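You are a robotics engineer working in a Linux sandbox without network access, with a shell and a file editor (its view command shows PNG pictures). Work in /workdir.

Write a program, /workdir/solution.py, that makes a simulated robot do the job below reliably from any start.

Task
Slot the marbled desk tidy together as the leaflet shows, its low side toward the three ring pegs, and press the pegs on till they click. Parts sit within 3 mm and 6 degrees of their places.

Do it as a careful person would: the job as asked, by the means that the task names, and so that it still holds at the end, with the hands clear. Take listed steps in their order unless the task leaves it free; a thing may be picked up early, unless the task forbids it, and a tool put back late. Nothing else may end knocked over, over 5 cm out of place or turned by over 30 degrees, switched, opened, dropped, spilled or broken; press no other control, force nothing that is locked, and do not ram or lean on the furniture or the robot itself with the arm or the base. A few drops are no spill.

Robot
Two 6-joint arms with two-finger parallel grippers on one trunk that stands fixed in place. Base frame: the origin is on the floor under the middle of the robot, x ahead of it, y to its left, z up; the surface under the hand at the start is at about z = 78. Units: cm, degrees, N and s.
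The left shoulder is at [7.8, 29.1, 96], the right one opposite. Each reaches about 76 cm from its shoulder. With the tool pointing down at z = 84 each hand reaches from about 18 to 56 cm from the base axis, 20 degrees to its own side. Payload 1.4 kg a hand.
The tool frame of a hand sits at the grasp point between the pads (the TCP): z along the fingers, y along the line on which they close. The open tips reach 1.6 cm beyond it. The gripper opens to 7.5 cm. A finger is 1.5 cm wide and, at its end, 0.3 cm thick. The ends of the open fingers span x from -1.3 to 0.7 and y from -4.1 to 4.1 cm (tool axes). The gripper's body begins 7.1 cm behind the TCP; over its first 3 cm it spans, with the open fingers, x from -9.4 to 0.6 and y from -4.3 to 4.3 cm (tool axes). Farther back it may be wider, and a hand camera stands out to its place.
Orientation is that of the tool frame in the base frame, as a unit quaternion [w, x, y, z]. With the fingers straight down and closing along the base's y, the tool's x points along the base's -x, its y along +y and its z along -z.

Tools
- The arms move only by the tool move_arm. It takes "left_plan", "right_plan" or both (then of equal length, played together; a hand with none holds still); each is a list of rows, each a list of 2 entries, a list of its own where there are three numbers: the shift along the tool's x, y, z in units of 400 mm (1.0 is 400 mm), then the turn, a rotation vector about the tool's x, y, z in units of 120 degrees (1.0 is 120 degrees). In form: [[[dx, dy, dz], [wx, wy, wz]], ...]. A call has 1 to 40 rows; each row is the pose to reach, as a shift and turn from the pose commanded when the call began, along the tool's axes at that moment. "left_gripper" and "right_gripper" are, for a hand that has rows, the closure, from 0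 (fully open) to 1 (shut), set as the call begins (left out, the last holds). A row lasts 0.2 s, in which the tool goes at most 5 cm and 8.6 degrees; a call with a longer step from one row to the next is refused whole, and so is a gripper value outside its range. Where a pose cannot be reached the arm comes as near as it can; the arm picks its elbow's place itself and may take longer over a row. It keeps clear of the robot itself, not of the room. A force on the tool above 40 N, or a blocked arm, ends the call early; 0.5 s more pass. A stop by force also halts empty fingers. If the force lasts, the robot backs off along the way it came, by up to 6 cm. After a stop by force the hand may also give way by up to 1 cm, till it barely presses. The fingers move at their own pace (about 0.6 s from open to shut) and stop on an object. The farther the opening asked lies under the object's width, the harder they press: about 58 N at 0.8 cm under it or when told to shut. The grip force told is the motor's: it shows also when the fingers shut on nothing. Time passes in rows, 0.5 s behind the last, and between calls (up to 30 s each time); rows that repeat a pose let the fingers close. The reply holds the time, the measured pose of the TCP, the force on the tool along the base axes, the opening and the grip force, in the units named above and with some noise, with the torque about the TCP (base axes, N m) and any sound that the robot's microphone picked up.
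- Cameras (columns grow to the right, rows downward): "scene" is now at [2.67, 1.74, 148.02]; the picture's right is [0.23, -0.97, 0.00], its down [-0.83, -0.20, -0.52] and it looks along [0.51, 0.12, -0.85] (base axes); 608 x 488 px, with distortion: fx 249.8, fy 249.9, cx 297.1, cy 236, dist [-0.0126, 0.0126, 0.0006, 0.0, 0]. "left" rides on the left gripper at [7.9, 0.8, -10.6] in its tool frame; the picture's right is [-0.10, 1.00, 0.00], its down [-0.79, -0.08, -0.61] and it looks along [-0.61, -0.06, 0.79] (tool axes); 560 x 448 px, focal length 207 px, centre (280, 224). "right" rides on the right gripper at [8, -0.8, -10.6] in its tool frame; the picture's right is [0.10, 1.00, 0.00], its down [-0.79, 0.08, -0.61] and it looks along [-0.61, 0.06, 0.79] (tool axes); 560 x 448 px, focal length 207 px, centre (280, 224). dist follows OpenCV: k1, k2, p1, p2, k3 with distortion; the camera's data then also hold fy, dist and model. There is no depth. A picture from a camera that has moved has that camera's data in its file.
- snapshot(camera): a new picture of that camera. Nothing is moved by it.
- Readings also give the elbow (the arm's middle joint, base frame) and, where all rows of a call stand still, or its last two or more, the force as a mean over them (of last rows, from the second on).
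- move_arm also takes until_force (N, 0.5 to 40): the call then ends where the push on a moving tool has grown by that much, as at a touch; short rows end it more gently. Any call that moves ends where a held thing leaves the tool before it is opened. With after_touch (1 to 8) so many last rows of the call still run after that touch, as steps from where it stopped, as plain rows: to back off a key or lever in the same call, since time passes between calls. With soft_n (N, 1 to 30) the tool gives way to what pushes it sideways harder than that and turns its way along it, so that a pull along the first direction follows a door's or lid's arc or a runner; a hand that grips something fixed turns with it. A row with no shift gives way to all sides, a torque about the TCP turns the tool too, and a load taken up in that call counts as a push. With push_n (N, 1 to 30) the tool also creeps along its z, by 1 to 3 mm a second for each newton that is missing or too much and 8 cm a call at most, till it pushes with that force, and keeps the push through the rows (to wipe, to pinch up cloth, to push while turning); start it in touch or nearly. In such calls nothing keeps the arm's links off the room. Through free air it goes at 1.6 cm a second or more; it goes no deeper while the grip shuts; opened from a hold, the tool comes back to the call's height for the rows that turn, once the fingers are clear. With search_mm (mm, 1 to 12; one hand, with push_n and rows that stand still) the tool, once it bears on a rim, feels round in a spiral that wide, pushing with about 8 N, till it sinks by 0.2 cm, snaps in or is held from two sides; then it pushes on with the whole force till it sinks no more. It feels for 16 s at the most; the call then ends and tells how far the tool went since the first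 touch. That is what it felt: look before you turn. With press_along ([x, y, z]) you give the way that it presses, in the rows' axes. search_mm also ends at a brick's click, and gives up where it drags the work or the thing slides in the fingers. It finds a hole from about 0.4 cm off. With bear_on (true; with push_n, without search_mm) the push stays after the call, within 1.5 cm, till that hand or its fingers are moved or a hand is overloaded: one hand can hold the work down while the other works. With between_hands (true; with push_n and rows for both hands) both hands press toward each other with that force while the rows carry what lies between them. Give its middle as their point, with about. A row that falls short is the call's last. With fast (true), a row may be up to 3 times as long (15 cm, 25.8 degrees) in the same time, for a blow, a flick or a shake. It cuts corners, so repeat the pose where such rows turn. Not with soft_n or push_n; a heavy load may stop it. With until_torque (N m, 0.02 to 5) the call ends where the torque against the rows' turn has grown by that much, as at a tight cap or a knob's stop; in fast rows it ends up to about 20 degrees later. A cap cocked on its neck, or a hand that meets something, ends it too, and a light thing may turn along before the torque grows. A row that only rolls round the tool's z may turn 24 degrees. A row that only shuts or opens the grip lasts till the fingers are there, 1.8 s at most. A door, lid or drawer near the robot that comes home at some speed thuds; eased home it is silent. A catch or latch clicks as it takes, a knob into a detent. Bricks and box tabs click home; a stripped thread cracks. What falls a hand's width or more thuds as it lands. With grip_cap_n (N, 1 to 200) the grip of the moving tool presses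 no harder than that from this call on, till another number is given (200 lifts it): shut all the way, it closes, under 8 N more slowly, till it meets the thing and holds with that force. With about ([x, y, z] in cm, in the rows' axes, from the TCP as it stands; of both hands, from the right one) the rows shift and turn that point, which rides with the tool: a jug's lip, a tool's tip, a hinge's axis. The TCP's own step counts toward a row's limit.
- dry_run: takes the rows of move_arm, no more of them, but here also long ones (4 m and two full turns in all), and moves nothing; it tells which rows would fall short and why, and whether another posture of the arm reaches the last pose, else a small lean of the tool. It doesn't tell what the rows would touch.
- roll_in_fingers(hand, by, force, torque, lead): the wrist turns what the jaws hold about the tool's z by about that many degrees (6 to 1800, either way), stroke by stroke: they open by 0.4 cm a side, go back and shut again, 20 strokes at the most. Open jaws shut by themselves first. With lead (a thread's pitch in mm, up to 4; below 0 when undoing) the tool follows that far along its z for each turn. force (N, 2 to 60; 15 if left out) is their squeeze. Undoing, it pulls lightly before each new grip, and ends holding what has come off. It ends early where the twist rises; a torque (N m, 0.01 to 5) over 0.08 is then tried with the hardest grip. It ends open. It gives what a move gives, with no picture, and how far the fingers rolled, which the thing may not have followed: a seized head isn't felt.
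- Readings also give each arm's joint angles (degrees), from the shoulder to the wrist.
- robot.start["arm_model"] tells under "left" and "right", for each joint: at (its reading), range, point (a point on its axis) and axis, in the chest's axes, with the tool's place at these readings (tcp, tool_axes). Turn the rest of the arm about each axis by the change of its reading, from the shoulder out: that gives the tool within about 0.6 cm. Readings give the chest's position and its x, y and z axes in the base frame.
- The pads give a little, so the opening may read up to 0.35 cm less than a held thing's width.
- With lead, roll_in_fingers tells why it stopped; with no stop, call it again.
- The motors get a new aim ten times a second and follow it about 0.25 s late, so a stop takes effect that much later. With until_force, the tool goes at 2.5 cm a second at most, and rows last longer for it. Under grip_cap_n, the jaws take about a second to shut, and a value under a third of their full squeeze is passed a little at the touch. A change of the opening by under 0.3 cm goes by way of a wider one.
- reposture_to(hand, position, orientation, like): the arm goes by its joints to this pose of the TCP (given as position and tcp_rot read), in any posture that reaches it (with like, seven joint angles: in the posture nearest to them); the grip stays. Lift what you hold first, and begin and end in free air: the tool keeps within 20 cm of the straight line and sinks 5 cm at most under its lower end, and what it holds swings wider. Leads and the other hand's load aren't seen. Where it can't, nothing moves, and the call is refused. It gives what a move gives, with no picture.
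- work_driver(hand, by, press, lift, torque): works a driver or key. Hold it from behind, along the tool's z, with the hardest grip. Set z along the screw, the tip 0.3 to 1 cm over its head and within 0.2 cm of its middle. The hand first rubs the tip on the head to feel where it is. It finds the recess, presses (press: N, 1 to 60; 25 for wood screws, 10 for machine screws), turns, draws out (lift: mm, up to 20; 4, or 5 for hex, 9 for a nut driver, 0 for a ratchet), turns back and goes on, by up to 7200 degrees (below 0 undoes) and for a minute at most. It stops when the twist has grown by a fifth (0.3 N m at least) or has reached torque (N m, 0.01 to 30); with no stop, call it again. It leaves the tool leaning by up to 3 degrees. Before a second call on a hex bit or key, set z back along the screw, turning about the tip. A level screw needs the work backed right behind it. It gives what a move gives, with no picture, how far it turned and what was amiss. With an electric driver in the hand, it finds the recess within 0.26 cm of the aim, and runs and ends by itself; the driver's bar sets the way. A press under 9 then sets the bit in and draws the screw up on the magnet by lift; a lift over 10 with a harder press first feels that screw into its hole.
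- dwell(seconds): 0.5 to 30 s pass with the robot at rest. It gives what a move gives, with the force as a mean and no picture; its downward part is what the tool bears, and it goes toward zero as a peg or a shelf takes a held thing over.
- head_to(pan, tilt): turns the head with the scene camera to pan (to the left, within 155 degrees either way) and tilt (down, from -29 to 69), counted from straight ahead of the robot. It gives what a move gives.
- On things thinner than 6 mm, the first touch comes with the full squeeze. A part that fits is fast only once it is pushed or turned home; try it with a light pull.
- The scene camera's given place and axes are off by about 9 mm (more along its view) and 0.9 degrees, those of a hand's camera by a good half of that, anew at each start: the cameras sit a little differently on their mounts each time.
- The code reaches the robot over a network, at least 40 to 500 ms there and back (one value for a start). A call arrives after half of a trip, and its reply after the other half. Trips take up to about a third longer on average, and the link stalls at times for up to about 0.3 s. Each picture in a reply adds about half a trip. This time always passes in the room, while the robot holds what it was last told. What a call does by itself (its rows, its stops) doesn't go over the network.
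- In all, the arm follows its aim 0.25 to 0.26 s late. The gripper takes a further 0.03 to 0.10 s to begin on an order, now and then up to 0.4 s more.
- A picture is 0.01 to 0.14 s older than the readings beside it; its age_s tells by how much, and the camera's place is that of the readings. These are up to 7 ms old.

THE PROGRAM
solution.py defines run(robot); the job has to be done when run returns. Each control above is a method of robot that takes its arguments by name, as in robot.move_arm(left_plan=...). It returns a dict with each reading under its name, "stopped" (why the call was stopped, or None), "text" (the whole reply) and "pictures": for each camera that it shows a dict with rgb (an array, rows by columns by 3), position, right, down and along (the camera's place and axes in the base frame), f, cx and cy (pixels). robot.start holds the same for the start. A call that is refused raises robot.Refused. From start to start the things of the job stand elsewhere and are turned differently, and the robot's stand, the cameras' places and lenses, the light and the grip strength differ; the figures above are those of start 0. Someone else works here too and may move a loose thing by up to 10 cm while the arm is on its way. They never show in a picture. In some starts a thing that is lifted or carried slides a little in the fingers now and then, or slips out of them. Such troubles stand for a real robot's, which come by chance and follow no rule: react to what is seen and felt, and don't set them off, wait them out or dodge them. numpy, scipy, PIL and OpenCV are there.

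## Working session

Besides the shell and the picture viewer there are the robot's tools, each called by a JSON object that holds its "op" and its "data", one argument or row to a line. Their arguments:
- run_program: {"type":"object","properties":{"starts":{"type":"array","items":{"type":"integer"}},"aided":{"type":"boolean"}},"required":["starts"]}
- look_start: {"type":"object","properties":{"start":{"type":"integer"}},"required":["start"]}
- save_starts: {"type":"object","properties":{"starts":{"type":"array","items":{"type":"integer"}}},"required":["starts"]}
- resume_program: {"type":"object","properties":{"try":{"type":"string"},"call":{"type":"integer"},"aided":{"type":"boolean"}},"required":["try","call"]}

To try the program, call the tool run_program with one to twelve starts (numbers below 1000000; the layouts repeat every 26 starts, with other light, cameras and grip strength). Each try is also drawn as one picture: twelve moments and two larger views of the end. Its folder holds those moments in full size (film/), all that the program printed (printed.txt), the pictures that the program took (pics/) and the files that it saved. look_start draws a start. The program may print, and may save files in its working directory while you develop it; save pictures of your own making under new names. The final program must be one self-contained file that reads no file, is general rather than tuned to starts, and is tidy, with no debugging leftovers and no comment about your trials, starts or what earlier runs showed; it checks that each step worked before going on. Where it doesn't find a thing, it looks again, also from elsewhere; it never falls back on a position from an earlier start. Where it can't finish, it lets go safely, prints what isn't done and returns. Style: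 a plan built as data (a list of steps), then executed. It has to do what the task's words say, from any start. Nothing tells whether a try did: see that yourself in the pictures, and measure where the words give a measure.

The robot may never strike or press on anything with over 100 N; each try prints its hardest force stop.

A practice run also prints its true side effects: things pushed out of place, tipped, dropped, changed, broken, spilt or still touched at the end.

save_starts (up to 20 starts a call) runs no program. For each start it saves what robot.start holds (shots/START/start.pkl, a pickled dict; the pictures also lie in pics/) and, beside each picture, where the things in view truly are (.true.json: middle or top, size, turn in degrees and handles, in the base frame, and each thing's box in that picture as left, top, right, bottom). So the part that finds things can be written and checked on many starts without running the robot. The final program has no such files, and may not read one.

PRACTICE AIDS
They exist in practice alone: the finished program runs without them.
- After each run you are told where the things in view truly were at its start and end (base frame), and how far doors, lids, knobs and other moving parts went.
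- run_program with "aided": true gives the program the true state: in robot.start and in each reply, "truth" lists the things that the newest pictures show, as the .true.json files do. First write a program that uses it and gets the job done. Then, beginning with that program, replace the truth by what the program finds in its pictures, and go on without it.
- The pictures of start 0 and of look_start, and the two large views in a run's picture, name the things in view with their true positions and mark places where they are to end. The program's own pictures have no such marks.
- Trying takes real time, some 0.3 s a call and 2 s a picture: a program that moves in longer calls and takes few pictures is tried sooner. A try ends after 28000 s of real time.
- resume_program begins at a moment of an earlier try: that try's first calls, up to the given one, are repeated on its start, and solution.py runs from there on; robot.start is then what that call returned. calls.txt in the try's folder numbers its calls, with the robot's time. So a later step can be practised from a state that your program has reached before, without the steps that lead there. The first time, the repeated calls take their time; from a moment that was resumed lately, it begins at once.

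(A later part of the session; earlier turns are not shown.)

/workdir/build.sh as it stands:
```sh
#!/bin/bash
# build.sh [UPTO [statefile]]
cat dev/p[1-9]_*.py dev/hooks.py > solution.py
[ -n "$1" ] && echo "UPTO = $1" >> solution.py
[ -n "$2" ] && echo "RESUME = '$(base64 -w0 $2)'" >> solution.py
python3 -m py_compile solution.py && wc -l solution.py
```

```bash
cd /workdir && cat dev/p8_*.py dev/p9_*.py dev/hooks.py
```

```text
# ---------------------------------------------------------------- the pegs

PEG_OPENING = 3.0
LYING = shift(-PEG_HEIGHT / 2, 0, PEG_RADIUS) @ spin(y=90)
PEG_POSES = [np.eye(4)] + [spin(z=yaw) @ LYING for yaw in range(0, 360, 30)]
PATCH = spread(0.3, 0.3, 0.05, 0.3, 0.3, 10)
HEADINGS = (0, -25, 25, -50, 50, -75, 75, -100, 100)      # from the arm's own direction
STUD_TILTS = (30, 35, 27, 40)                 # a steeper hand gets between the cross panels
LOW_TILTS = (-33, 43)                         # beyond these, the gripper or its camera meets the table


def peg_hold(tilt):
    """The tool in a peg's frame, with the middle of the fingertips on the peg."""
    return hand((0, 0, 1.2), 0, tilt) @ shift(z=-0.95)


def standing(frame):
    return frame[2, 2] > 0.7


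def axis_of(frame):
    return np.arctan2(frame[1, 2], frame[0, 2]) / RAD


def foot_fits(picture, frame):
    """Whether a lying peg is that way round: the end that faces the camera has a dark hole only if it is the foot."""
    seen = inv(picture.camera) @ frame
    foot_near = inv(seen)[2, 3] < PEG_HEIGHT / 2
    disc = grid(span(0.6, 0.1), span(0.6, 0.1), [0 if foot_near else PEG_HEIGHT])
    light = read_at(picture.rgb.max(2), picture.project(apply(seen, disc))[None])[0]
    radius = np.linalg.norm(disc[:, :2], axis=1)
    ratio = np.percentile(light[radius < 0.35], 15) / np.percentile(light[(radius > 0.4) & (radius < 0.65)], 70)
    note("hole", foot_near, ratio)
    return (ratio < 0.7) == foot_near


class Job(Panels):
    def __init__(self, robot):
        super().__init__(robot)
        self.failed_grasps = []

    def level_at(self, point):
        """The height of what a peg at that point rests on."""
        beyond = np.abs(apply(inv(self.rack.frame), (*point[:2], TABLE))[:2]) - BOARD_HALF
        return TABLE + BOARD_HEIGHT * (beyond.max() < 0.7 * PEG_RADIUS)

    def patches(self, picture, colour):
        """Places where the picture shows a patch of that colour and of a peg's size, the likeliest first."""
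        like = picture.likeness(colour) * picture.free
        _, labels, stats, pixels = cv2.connectedComponentsWithStats((like > 0.5).astype(np.uint8))
        found = []
        for label in np.flatnonzero(stats[:, cv2.CC_STAT_AREA] > 3)[1:]:
            point = picture.on_level(pixels[label], TABLE + 1.5)[0]
            point = picture.on_level(pixels[label], self.level_at(point) + PEG_HEIGHT / 2)[0]
            area = stats[label, cv2.CC_STAT_AREA] * (apply(inv(picture.camera), point)[2] / picture.f[0]) ** 2
            x, y, _ = apply(inv(self.rack.frame), point)
            fitted = any(np.linalg.norm(apply(inv(peg.frame), point)[:2]) < 2 for peg in self.world.parts_on(self.base)
                         if peg in self.world.pegs)
            if 0.4 < area < 9 and -25 < x < 18.5 and -35 < y < 48 and not fitted:
                strange = abs(np.log(area / 3.5)) + max(0, abs(x) - 15.5) / 2 + max(0, abs(y) - 21) / 10
                found.append((strange - like[labels == label].mean(), point))
        note("patches", colour, [(round(s, 2), p[:2]) for s, p in sorted(found, key=lambda f: f[0])])
        return [point for _, point in sorted(found, key=lambda f: f[0])]

    def view_of(self, arm, point, heading):
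        """A pose from which a hand's camera sees that point from close by, looking along the heading, or None."""
        views = (hand(point, heading, tilt) @ shift(z=-8) for tilt in (15, 25, 35, 45))
        return next((view for view in views if arm.room(view) > ROOM and self.above(arm, view) is not None), None)

    def view(self, arm, point, headings):
        """A picture of that point from the first of the headings that the arm can take."""
        view = next((view for heading in headings if (view := self.view_of(arm, point, heading)) is not None), None)
        if view is not None:
            self.travel(self.use(arm), view, opening=PEG_OPENING + 1)
            if self.world.clearance(view, PEG_OPENING + 1) > 1.5:
                arm.line(view)
        picture = self.world.picture(arm.side)
        self.world.see(picture, self.rack)
        return picture

    def examine(self, arm, peg, point):
        """Tells whether the patch near that point is the peg. It takes two views to tell how a peg rests."""
        world, shares, bearing = self.world, np.zeros(len(PEG_POSES)), arm.bearing(point)
        for aside in (-30, 30):
            picture = self.view(arm, point, (bearing + aside, bearing))
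            near = [other for other in self.patches(picture, peg.colour) if np.linalg.norm(other - point) < 12]
            if not near:
                return False
            point = min(near, key=lambda other: np.linalg.norm(other - point))
            places = [flat(*point[:2], self.level_at(point), 0) @ way for way in PEG_POSES]
            shares += [found.share / 2 for found in world.trials(picture, peg, places, PATCH)]
            note("examine", shares)
        shares[0] += 0.03
        if shares.max() < 0.6 or not world.choose(picture, peg, [places[shares.argmax()]], PATCH, 0.45, 8):
            return False
        if not standing(peg.frame):
            axis = wrap(2 * (axis_of(peg.frame) - bearing)) / 2
            picture = self.view(arm, point, bearing + axis * np.array([1, 0.7, 0.4]))
            world.see(picture, peg, 0.5, 8, own_axes(peg.frame, PATCH))
            if not foot_fits(picture, peg.frame):
                world.put(peg, None, peg.frame @ shift(z=PEG_HEIGHT) @ spin(x=180), own_axes(peg.frame, PATCH))
        return True

    def use(self, arm):
        self.park(self.other(arm))
        return arm

    def gauge_peg(self, arm, peg, stand):
        """Measures the rack or the base, and how the peg sits in the fingers."""
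        picture = self.look(arm, stand)
        if arm.opening < 1.3:
            raise Trouble(f"the {peg.name} has slipped out")
        if not self.world.see(picture, peg, 0.45, 6, spread(0.03, 0.01, 0.03, 0.1, 0.5, 0)):
            self.world.see(picture, peg, 0.4, 6, spread(0.3, 0.01, 0.3, 0.1, 6, 0))

    def find_peg(self, peg):
        """Looks for patches of its colour from above, and then at each of them from close by."""
        for camera, aside in (("scene", (0, 0)), ("right", (0, 18)), ("left", (0, -18)), ("left", (0, 0)), ("scene", (-7, 0))):
            for arm in (self.left, self.right):
                self.park(arm, aside if camera in ("scene", arm.side) else (0, 0))
            picture = self.world.picture(camera)
            if not self.world.see(picture, self.rack) and camera == "scene":
                self.find_rack()
            for point in self.patches(picture, peg.colour)[:4]:
                arms = [arm for arm in (self.left, self.right) if self.view_of(arm, point, arm.bearing(point)) is not None]
                if arms and self.examine(min(arms, key=lambda arm: np.linalg.norm(point - arm.points[0]) - 8 * (arm is self.left)), peg, point):
                    return
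        raise Trouble(f"the {peg.name} is not to be seen")

    def free(self, arm, tool, peg):
        """Whether the open hand can come down to that pose and go up again."""
        return (all(self.world.clearance(lifted(tool, by), PEG_OPENING, peg) > 0.2 for by in (0, 1, 2.5))
                and arm.room(tool, lifted(tool, 4)) > ROOM and self.above(arm, tool) is not None
                and not any(np.abs(six_of(inv(failed) @ tool)).max() < 12 for failed in self.failed_grasps)
                and not arm.meets_body(shift(-1.5, 0, -0.7) @ tool))

    def grasps(self, arm, peg, frame, tilts):
        """Ways to take a peg that has this pose: its frame turned about its axis, the tilt of the hold, and the tool."""
        if standing(frame):
            bearing = arm.bearing(frame[:3, 3])
            ways = [(flat(*frame[:3, 3], bearing + heading), tilt, 0) for heading in HEADINGS for tilt in tilts]
        else:
            level = flat(*frame[:3, 3], axis_of(frame)) @ spin(y=90)
            ways = [(level @ spin(z=180 * (tilt < 0)), tilt, 0.15) for tilt in tilts]
        for turned, tilt, higher in ways:
            tool = lifted(turned @ peg_hold(tilt), higher)
            if self.free(arm, tool, peg):
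                yield turned, tilt, tool

    def spots(self, peg):
        """Free places on the near side of the rack's board."""
        others = [other.frame[:3, 3] for other in self.world.pegs if other.known and other is not peg]
        points = [apply(self.rack.frame, (-7.2, y, 0)) for y in (12, 6, 0, -6)]
        return [point for point in points if all(np.linalg.norm(point - other) > 5 for other in others)]

    def stands(self, arm, peg, tilt):
        """Poses, upright or leaning a little, in which that hold can set a peg down for the left hand."""
        lean = tilt - np.clip(tilt, *LOW_TILTS)
        for point in self.spots(peg):
            if abs(lean) < 22 and any(self.grasps(self.left, peg, pose(point), STUD_TILTS[:1])):
                for heading in HEADINGS:
                    frame = lifted(flat(*point, arm.bearing(point) + heading), abs(lean) * RAD * PEG_RADIUS) @ spin(y=lean)
                    if self.free(arm, frame @ peg_hold(tilt), peg):
                        yield frame

    def lays(self, arm, peg, tilt):
        """Poses in which that hold can lay a peg down, so that a hand can then stand it up."""
        for point in self.spots(peg):
            for yaw in range(0, 360, 30):
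                frame = flat(*point, yaw) @ LYING @ spin(z=180 * (tilt < 0))
                if self.free(arm, lifted(frame @ peg_hold(tilt), 0.15), peg) and any(self.ways_to_stand(peg, frame)):
                    yield frame

    def ways_to_stand(self, peg, frame):
        for arm in (self.left, self.right):
            for turned, tilt, tool in self.grasps(arm, peg, frame, (20, 35, 5) if standing(frame) else (-47, 57, -54, 63)):
                for target in self.stands(arm, peg, tilt):
                    yield arm, turned, tool, target

    def ways_to_lay(self, peg, frame):
        for arm in (self.right, self.left):
            for turned, tilt, tool in self.grasps(arm, peg, frame, (90, -90, -70, 110, -55, 125)):
                for target in self.lays(arm, peg, tilt):
                    yield arm, turned, tool, target

    def take_peg(self, arm, peg, turned, tool):
        world = self.world
        origin = peg.frame[:3, 3]
        follow = lambda frame: pose(peg.frame[:3, 3] - origin) @ frame
        self.failed_grasps.append(tool)
        self.travel(self.use(arm), tool, opening=PEG_OPENING)
        for height in (4, 2.2, 0, None):
            picture = world.picture(arm.side)
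            world.see(picture, self.rack)
            if not world.see(picture, peg, 0.4, 7) and height is not None:
                peg.place = None
                raise Trouble(f"the {peg.name} is not where it was")
            if height is not None:
                arm.line(lifted(follow(tool), height), pace=1.0 + height / 4)
        arm.settle(follow(tool), tries=3)
        self.close(arm, 2 * PEG_RADIUS)
        self.failed_grasps = []
        held = inv(arm.tool) @ follow(turned)
        held[1, 3] = 0
        world.put(peg, arm, held, spread(0.05, 0.03, 0.05, 0.3, 0.5, 0.01))
        arm.line(lifted(arm.tool, 3), pace=1.0)

    def set_peg(self, arm, peg, target):
        """Sets the held peg down on the rack's board."""
        world = self.world
        place = inv(self.rack.frame) @ target
        tool = lambda height: lifted(self.rack.frame @ place, height) @ inv(peg.place)
        self.travel(arm, tool(0))
        for height in (2.5, 0):
            self.gauge_peg(arm, peg, self.rack)
            arm.line(tool(height), pace=0.3 + height / 2)
        arm.grip(PEG_OPENING)
        near, peg.on, peg.place = peg.frame[:3, 3], None, None
        arm.line(lifted(arm.tool, 3), pace=1.0)
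        self.examine(arm, peg, near)

    def put_away(self, arm):
        peg = self.held(arm)
        if peg in self.world.pegs:
            tilt = tilt_on(peg)
            self.set_peg(arm, peg, first(chain(self.stands(arm, peg, tilt), self.lays(arm, peg, tilt)), "there is no room for a peg"))
        else:
            super().put_away(arm)

    def fetch_peg(self, peg, seat):
        """Gets a peg upright into the left hand, by way of the rack's board if it lies or is too far off."""
        for _ in range(5):
            if peg.on is self.left and 24 < tilt_on(peg) < 46 and self.left.room(self.base.frame @ seat @ inv(peg.place)) > 1:
                return
            for arm in (self.left, self.right):
                self.put_away(arm)
            if not peg.known:
                self.find_peg(peg)
            self.park(self.right)
            tilts = [tilt for tilt in STUD_TILTS if self.left.room(self.base.frame @ seat @ peg_hold(tilt)) > ROOM]
            for turned, _, tool in self.grasps(self.left, peg, peg.frame, tilts if standing(peg.frame) else ()):
                return self.take_peg(self.left, peg, turned, tool)
            self.park(self.left)
            ways = chain(self.ways_to_stand(peg, peg.frame), () if standing(peg.frame) else self.ways_to_lay(peg, peg.frame))
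            way = next(ways, None)
            if way is None:
                self.failed_grasps = []
                raise Trouble(f"the {peg.name} is out of reach")
            arm, turned, tool, target = way
            note("relay", arm.side, standing(peg.frame), six_of(tool), six_of(target))
            self.take_peg(arm, peg, turned, tool)
            self.set_peg(arm, peg, target)
        raise Trouble(f"the {peg.name} does not stay standing")

    def fit_peg(self, number, facing):
        """Sets a peg on its stud and presses it till it clicks."""
        arm, world, peg = self.left, self.world, self.world.pegs[number]
        if peg.on is self.base:
            return
        seat = flat(STUD_X[number], STUD_Y, 0.1, 90)
        self.survey()
        if self.astray(facing, 4.5, 20):
            self.put_away(arm)
        if not self.held(arm):
            self.turn_base(facing)
        self.fetch_peg(peg, seat)
        tool = lambda x, z: self.base.frame @ seat @ shift(x, 0, z) @ inv(peg.place)
        miss = lambda: six_of(inv(self.base.frame @ seat) @ peg.frame)
        clicked = lambda: arm.heard.rfind("snap") > arm.heard.rfind("pop")
        self.rise(arm)
        arm.swing(tool(-3, 10))
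        for x, z in ((-1.5, 4), (0, 1.2)):
            self.gauge_peg(arm, peg, self.base)
            arm.line(tool(x, z))
        self.gauge_peg(arm, peg, self.base)
        if not 22 < tilt_on(peg) < 54:
            raise Trouble(f"the {peg.name} has turned between the fingers")
        arm.heard = ""
        for x in (0.1, -0.05, 0.25, 0.1):
            arm.settle(tool(x, 0.9), (0.06, 0.05, 0.06), 4)
            note("hover", miss())
            arm.line(tool(x, -0.15), pace=0.15)
            world.loosen(self.base)
            self.gauge_peg(arm, peg, self.base)
            note("touch", miss(), arm.force)
            if (np.abs(miss()[:3]) < (0.5, 0.3, 0.42)).all():
                for push in (10, 18, 26):
                    if not clicked():
                        with suppress(Trouble):      # the click itself may count as a blow
                            arm.send([arm.joints] * 8, push_n=push, press_along=(-arm.tool[2, :3]).tolist())
                        note("pressed", push, miss(), arm.force)
            if clicked():
                world.put(peg, self.base, seat, SLOTTED)
                self.mark_base()
                world.loosen(self.base)
                arm.grip(2 * PEG_RADIUS + 0.6)
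                arm.line(arm.tool @ shift(z=-4), pace=1.0)
                self.look(arm, self.base)
                return
            arm.line(tool(x, 1.2), pace=0.5)
            world.loosen(self.base)
            self.gauge_peg(arm, peg, self.base)
        self.put_away(arm)
        raise Trouble(f"the {peg.name} does not click")

    def finish(self):
        for arm in (self.left, self.right):
            self.put_away(arm)
        for arm in (self.left, self.right):
            self.park(arm)

    def give_up(self):
        """Lowers whatever a hand still holds till it touches, and lets go of it there."""
        for arm in (self.left, self.right):
            part = self.held(arm)
            if part:
                part.on = None
                with suppress(Trouble):
                    arm.line(lifted(arm.tool, TABLE - (arm.tool @ part.place)[2, 3]), pace=0.5, until_force=6)
                part.place = None
                arm.grip(PEG_OPENING)
                self.withdraw(arm)


# ---------------------------------------------------------------- the plan

# Which way the base's high side points, from the left arm's own direction: at first so that the hand
# holds the long panels and the reversed cross panel comfortably, then with the studs toward the robot.
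SIDEWAYS, STUDS_NEAR = -135, -25

PLAN = [
    ("find the rack and the base", Job.survey),
    ("stand the blue panel in the back groove", Job.fit_long, "blue", SIDEWAYS),
    ("stand the yellow panel in the middle groove", Job.fit_long, "yellow", SIDEWAYS),
    ("stand the pink panel in the front groove", Job.fit_long, "pink", SIDEWAYS),
    ("slot in the first inner cross panel", Job.fit_cross, 4, 2.2, SIDEWAYS),
    ("slot in the second inner cross panel", Job.fit_cross, 0, -2.2, STUDS_NEAR),
    ("slot in the first outer cross panel", Job.fit_cross, 2, 6.6, STUDS_NEAR),
    ("slot in the second outer cross panel", Job.fit_cross, 6, -6.6, STUDS_NEAR),
    ("press on the first orange peg", Job.fit_peg, 0, STUDS_NEAR),
    ("press on the purple peg", Job.fit_peg, 1, STUDS_NEAR),
    ("press on the second orange peg", Job.fit_peg, 2, STUDS_NEAR),
    ("take the hands away", Job.finish),
]
TRIES = 6


def attempt(job, action, *details):
    """Tells whether the action went through."""
    try:
        action(job, *details)
        return True
    except (Trouble, job.robot.Refused) as trouble:
        print(f"  {trouble}")
        note("TROUBLE", trouble)
        return False


def carry_out(job, action, *details):
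    for _ in range(TRIES):
        if attempt(job, action, *details):
            return True
        attempt(job, Job.recover) or attempt(job, Job.recover)
    return False


def run(robot):
    job = Job(robot)
    for number, (name, action, *details) in enumerate(PLAN):
        if not carry_out(job, action, *details):
            if not carry_out(job, Job.finish):
                carry_out(job, Job.give_up)
            print("Not done: " + "; ".join(step[0] for step in PLAN[number:-1]))
            return
    print("The desk tidy is built.")


# ---- development hooks
import pickle, time, os
np.set_printoptions(precision=2, suppress=True, linewidth=200)
DBG = {"n": 0, "calls": 0, "t0": time.time(), "log": open("log.txt", "w"), "clock": 0}
def note(*a):
    print("%3d %4.0f" % (DBG["calls"], DBG["clock"]), *a, file=DBG["log"], flush=True)
def overlay(picture, found, tag):
    if not hasattr(picture, "im"):
        picture.im = cv2.resize(np.clip(picture.rgb, 0, 255).astype(np.uint8), None, fx=2, fy=2, interpolation=cv2.INTER_CUBIC)
        picture.n = DBG["calls"]
    px = picture.project(apply(found.frame, found.outline.points))
    for p, h in zip(px, found.hits):
        cv2.circle(picture.im, tuple(np.rint(((p + .5) * 2 - .5) * 16).astype(int)), 14, (0, 255, 0) if h else (255, 0, 0), -1, cv2.LINE_AA, 4)
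    cv2.imwrite("ov%03d.jpg" % picture.n, picture.im[:, :, ::-1], [1, 88])
class Counted:
    def __init__(s, robot): s.r = robot; s.start = robot.start; s.Refused = robot.Refused
    def __getattr__(s, name):
        def call(**k):
            reply = getattr(s.r, name)(**k); DBG["calls"] += 1; DBG["clock"] = reply.get("clock", DBG["clock"]); DBG["last"] = reply
            if name == "dry_run": note("dry", reply["text"][:90])
            elif name != "snapshot":
                known = ("clock", "stops so far", "left_", "right_", "left joints", "right joints", "chest", "head pan")
                extra = [l[:300] for l in reply["text"].split("\n") if not l.startswith(known)]
                if extra or reply["stopped"]: note("   REPLY", reply["stopped"], extra)
            elif DBG.get("job"):
                b = io.BytesIO(); _P(b).dump((DBG["job"], k["camera"], reply["pictures"][k["camera"]]))
                open("snap%03d.pkz" % DBG["calls"], "wb").write(zlib.compress(b.getvalue(), 1))
            return reply
        return call
import base64, io, traceback, zlib
class _P(pickle.Pickler):
    def persistent_id(s, o):
        if isinstance(o, Counted): return "robot"
        if isinstance(o, type) and o.__name__ in globals() and globals()[o.__name__] is o and o.__name__ in ("Job", "World", "Arm", "Thing", "Shape"): return o.__name__
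class _U(pickle.Unpickler):
    def persistent_load(s, n): return DBG["robot"] if n == "robot" else globals()[n]
RESUME, UPTO = None, 99
def run(robot):
    DBG["robot"] = robot = Counted(robot)
    try:
        first = 0
        if RESUME:
            first, DBG["calls"], job = _U(io.BytesIO(base64.b64decode(RESUME))).load()
            n = len(ERROR_SIZES); job.left.errors, job.right.errors = job.world.errors[:n], job.world.errors[n:2 * n]
        else:
            job = Job(robot)
        DBG["job"] = job
        for i, (name, action, *details) in list(enumerate(PLAN))[first:UPTO]:
            with open("state%02d_%d.pkl" % (i, DBG["calls"]), "wb") as f: _P(f).dump((i, DBG["calls"], job))
            note("=====", i, action.__name__, details)
            if not carry_out(job, action, *details):
                print("NOT DONE", name); note("NOT DONE")
                DBG["robot"].snapshot(camera="scene")
                if not carry_out(job, Job.finish): carry_out(job, Job.give_up)
                return
        print("done", DBG["calls"])
        with open("state%02d_%d.pkl" % (i + 1, DBG["calls"]), "wb") as f: _P(f).dump((i + 1, DBG["calls"], job))
    except Exception:
        note(traceback.format_exc()); print(traceback.format_exc()[-600:])
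    finally:
        note("real time", time.time() - DBG["t0"], "cpu", time.process_time())
```

```bash
cd /workdir && ls runs/028_start103/*.pkl && dev/lg.sh 028_start103 120 160 170; cat dev/lg.sh
```

```text
runs/028_start103/state00_0.pkl
runs/028_start103/state01_3.pkl
runs/028_start103/state02_49.pkl
runs/028_start103/state03_84.pkl
runs/028_start103/state04_115.pkl
132  203 gripped 0.41 50.6 [-6.8  4.8  0.8]
143  224 TROUBLE a long panel has tipped over
147  230 TROUBLE no slot is within reach
151  234 TROUBLE no slot is within reach
155  238 TROUBLE no slot is within reach
159  241 TROUBLE no slot is within reach
#!/bin/bash
# lg.sh RUN_START from to  -> events only
awk -v a=${2:-0} -v b=${3:-9999} '$1>=a && $1<=b' runs/$1/log.txt | grep -v " see \| dry \| examine\| patches" | cut -c1-${4:-170}
```

```bash
cd /workdir && cp -r dev dev_029 && ./build.sh 5 runs/028_start103/state04_115.pkl
```

```text
2032 solution.py
```

{"op": "resume_program", "data": {
  "try": "028_start103",
  "call": 115
}}

```text
start 103: the program ran to its end; ended at 401 s after 137 calls; force stops 0; side effects: none; picture: runs/029_start103/film.png
truly, at the start (base frame, cm): tidy base middle [46.7, 29.8, 79.1], turned -169.0 degrees; long panel middle [49.4, -2.2, 81.7], turned 0.0 degrees; long panel middle [49.4, -11.0, 82.5], turned 0.0 degrees; long panel middle [49.5, 6.6, 83.2], turned 0.0 degrees; cross panel middle [49.6, 11.0, 83.1], turned 0.0 degrees; cross panel middle [49.5, 2.2, 83.1], turned 0.0 degrees; cross panel middle [49.4, -6.6, 83.1], turned 180.0 degrees; cross panel middle [49.3, -15.4, 83.1], turned 0.0 degrees; ring peg middle [39.9, -21.7, 80.0], turned 31.0 degrees; ring peg middle [35.3, -16.0, 79.1], turned -126.0 degrees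; ring peg middle [36.1, -9.0, 79.1], turned -23.0 degrees; panel board middle [49.4, -4.8, 79.4], turned -90.0 degrees
truly, at the end (base frame, cm): tidy base middle [48.4, 28.9, 79.1], turned 135.0 degrees; long panel middle [50.6, 31.0, 81.7], turned -45.0 degrees; long panel middle [47.6, 28.0, 82.5], turned -45.0 degrees; long panel middle [44.7, 25.1, 83.3], turned -45.0 degrees; cross panel middle [49.5, 11.2, 83.1], turned 0.0 degrees; cross panel middle [49.5, 2.4, 83.1], turned 0.0 degrees; cross panel middle [46.1, 29.6, 83.8], turned -135.0 degrees; cross panel middle [49.3, -15.2, 83.1], turned 0.0 degrees; ring peg middle [39.9, -21.6, 80.0], turned 31.0 degrees; ring peg middle [35.3, -16.0, 79.1], turned -126.0 degrees; ring peg middle [36.1, -9.0, 79.1], turned -23.0 degrees; bottle top middle [65.2, 39.9, 79.1], turned -67.0 degrees; panel board middle [49.4, -4.6, 79.4], turned -90.0 degrees; bottle top middle [65.2, 43.7, 79.1], turned -90.0 degrees; bottle top middle [68.8, 39.9, 79.1], turned -21.0 degrees; steel cap dish middle [68.8, 41.8, 78.9], turned -90.0 degrees
truly, parts that move: dial turns from 0 (shut) to 355 (open) degrees: 0 at the start, 0 to 0 on the way, 0 at the end
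  a long panel has tipped over
done 252
```

```bash
cd /workdir && dev/lg.sh 029_start103 115 260 170
```

```text
115    0 ===== 4 fit_cross [4, 2.2, -135]
129  199 gripped 0.41 51.2 [-4.   4.   0.1]
140  219 TROUBLE a long panel has tipped over
155  246 HOVER 20 [-0.95  0.05  2.49  0.24 -3.83 -0.02]
157  250 RAILS [-0.1  -0.14  1.24 -0.05 -1.12  0.15] [ 9.  -5.7  3.2]
158  251 down [-0.42  0.04  0.1   0.07  0.75  0.04] [-1.2  1.4  1.4]
159  254 pivot [-7.5  2.4  8.4] 0.41 0.2
165  259 INSPECT teal panel [-0.59  0.    0.02 -0.17  0.15 -0.  ]
179  283 INSPECT blue panel [ 0.   -0.02 -0.04  0.03 -0.1  -0.14]
192  305 gripped 0.41 50.5 [-0.4  1.1  1. ]
203  324 HOVER [-0.56  0.01  0.7  -0.03  4.09  0.12]
205  326 CORNER [-0.44 -0.03  0.03  0.07  3.86  0.19] [4.8 0.8 0. ]
207  331 DOWN [ 0.06  0.   -0.09 -0.11  0.34  0.05] [3.  2.6 4.9]
213  338 INSPECT pink panel [ 0.02 -0.01 -0.03 -0.45 -0.08  0.12]
223  356 gripped 0.41 50.2 [-2.1  0.6 -0.5]
236  376 down 7.2 [ 0.02  0.01  7.28 -0.02  0.02  0.14] [ 0.3 -0.1  0.2]
238  380 down 5.7 [-0.01  0.05  5.71 -0.09  0.03 -0.36] [-1.2  0.   1.9]
240  383 down 4.2 [ 0.09 -0.04  4.1  -0.19 -0.04  0.02] [-0.4 -0.5  1.3]
242  387 down 2.8 [-0.    0.01  2.77 -0.09  0.13 -0.01] [ 0.  -0.2 -0.4]
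244  390 down 1.6 [ 0.02 -0.04  1.61 -0.08  0.38 -0.08] [ 0.8 -0.4  0.6]
246  393 down -0.15 [-0.05  0.02  0.07  0.09  0.14 -0.04] [-4.1 -1.1  4.7]
252  400 INSPECT teal panel [-0.01  0.03  0.05  0.15  0.33  0.06]
252  400 real time 801.991530418396 cpu 58.161548488
```

View /workdir/runs/029_start103/film.png

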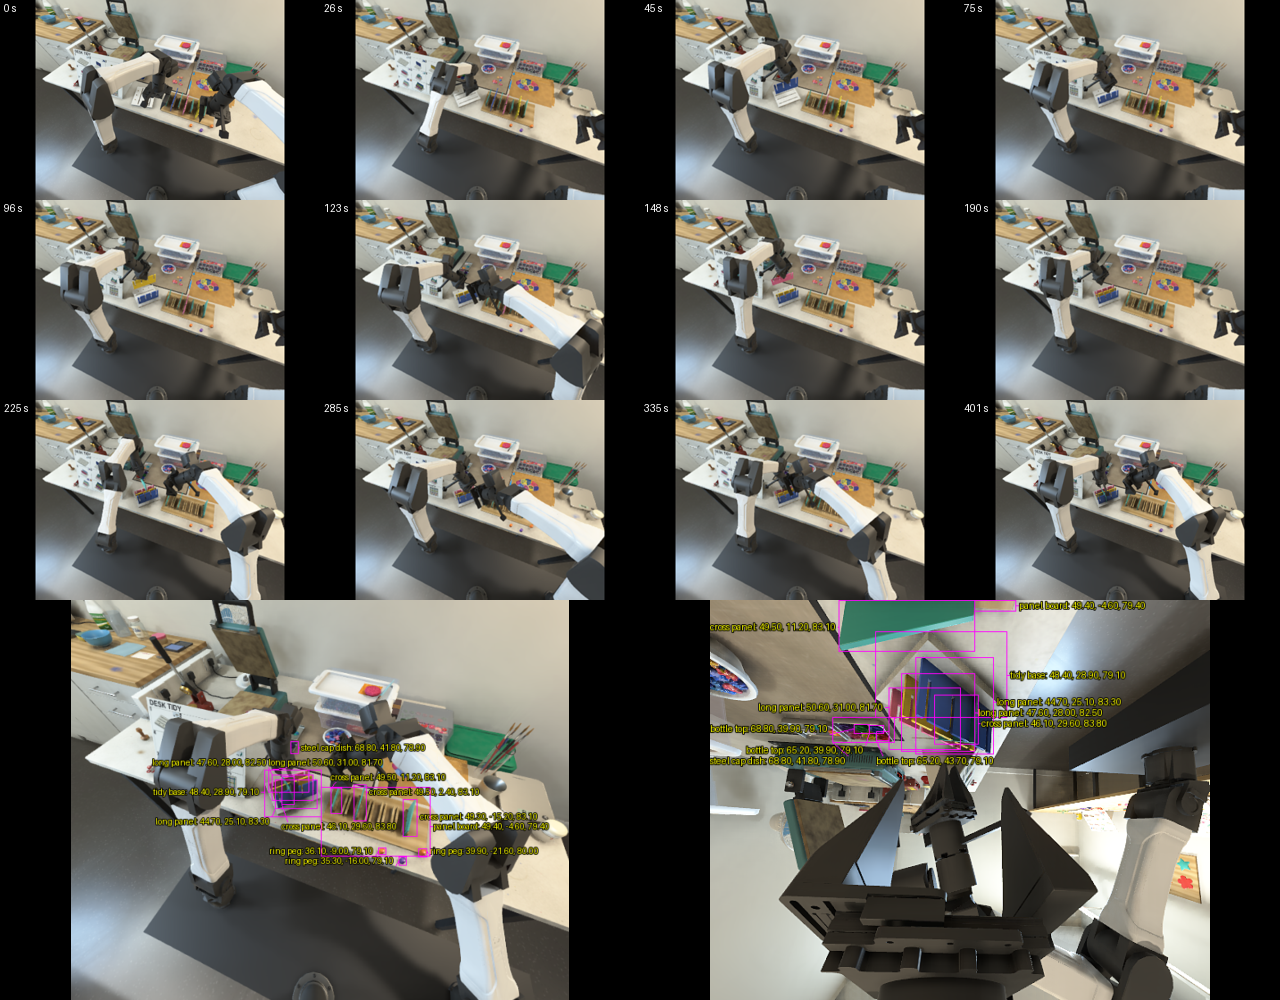

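```bash
cd /workdir && ./build.sh
```

```text
2030 solution.py
```

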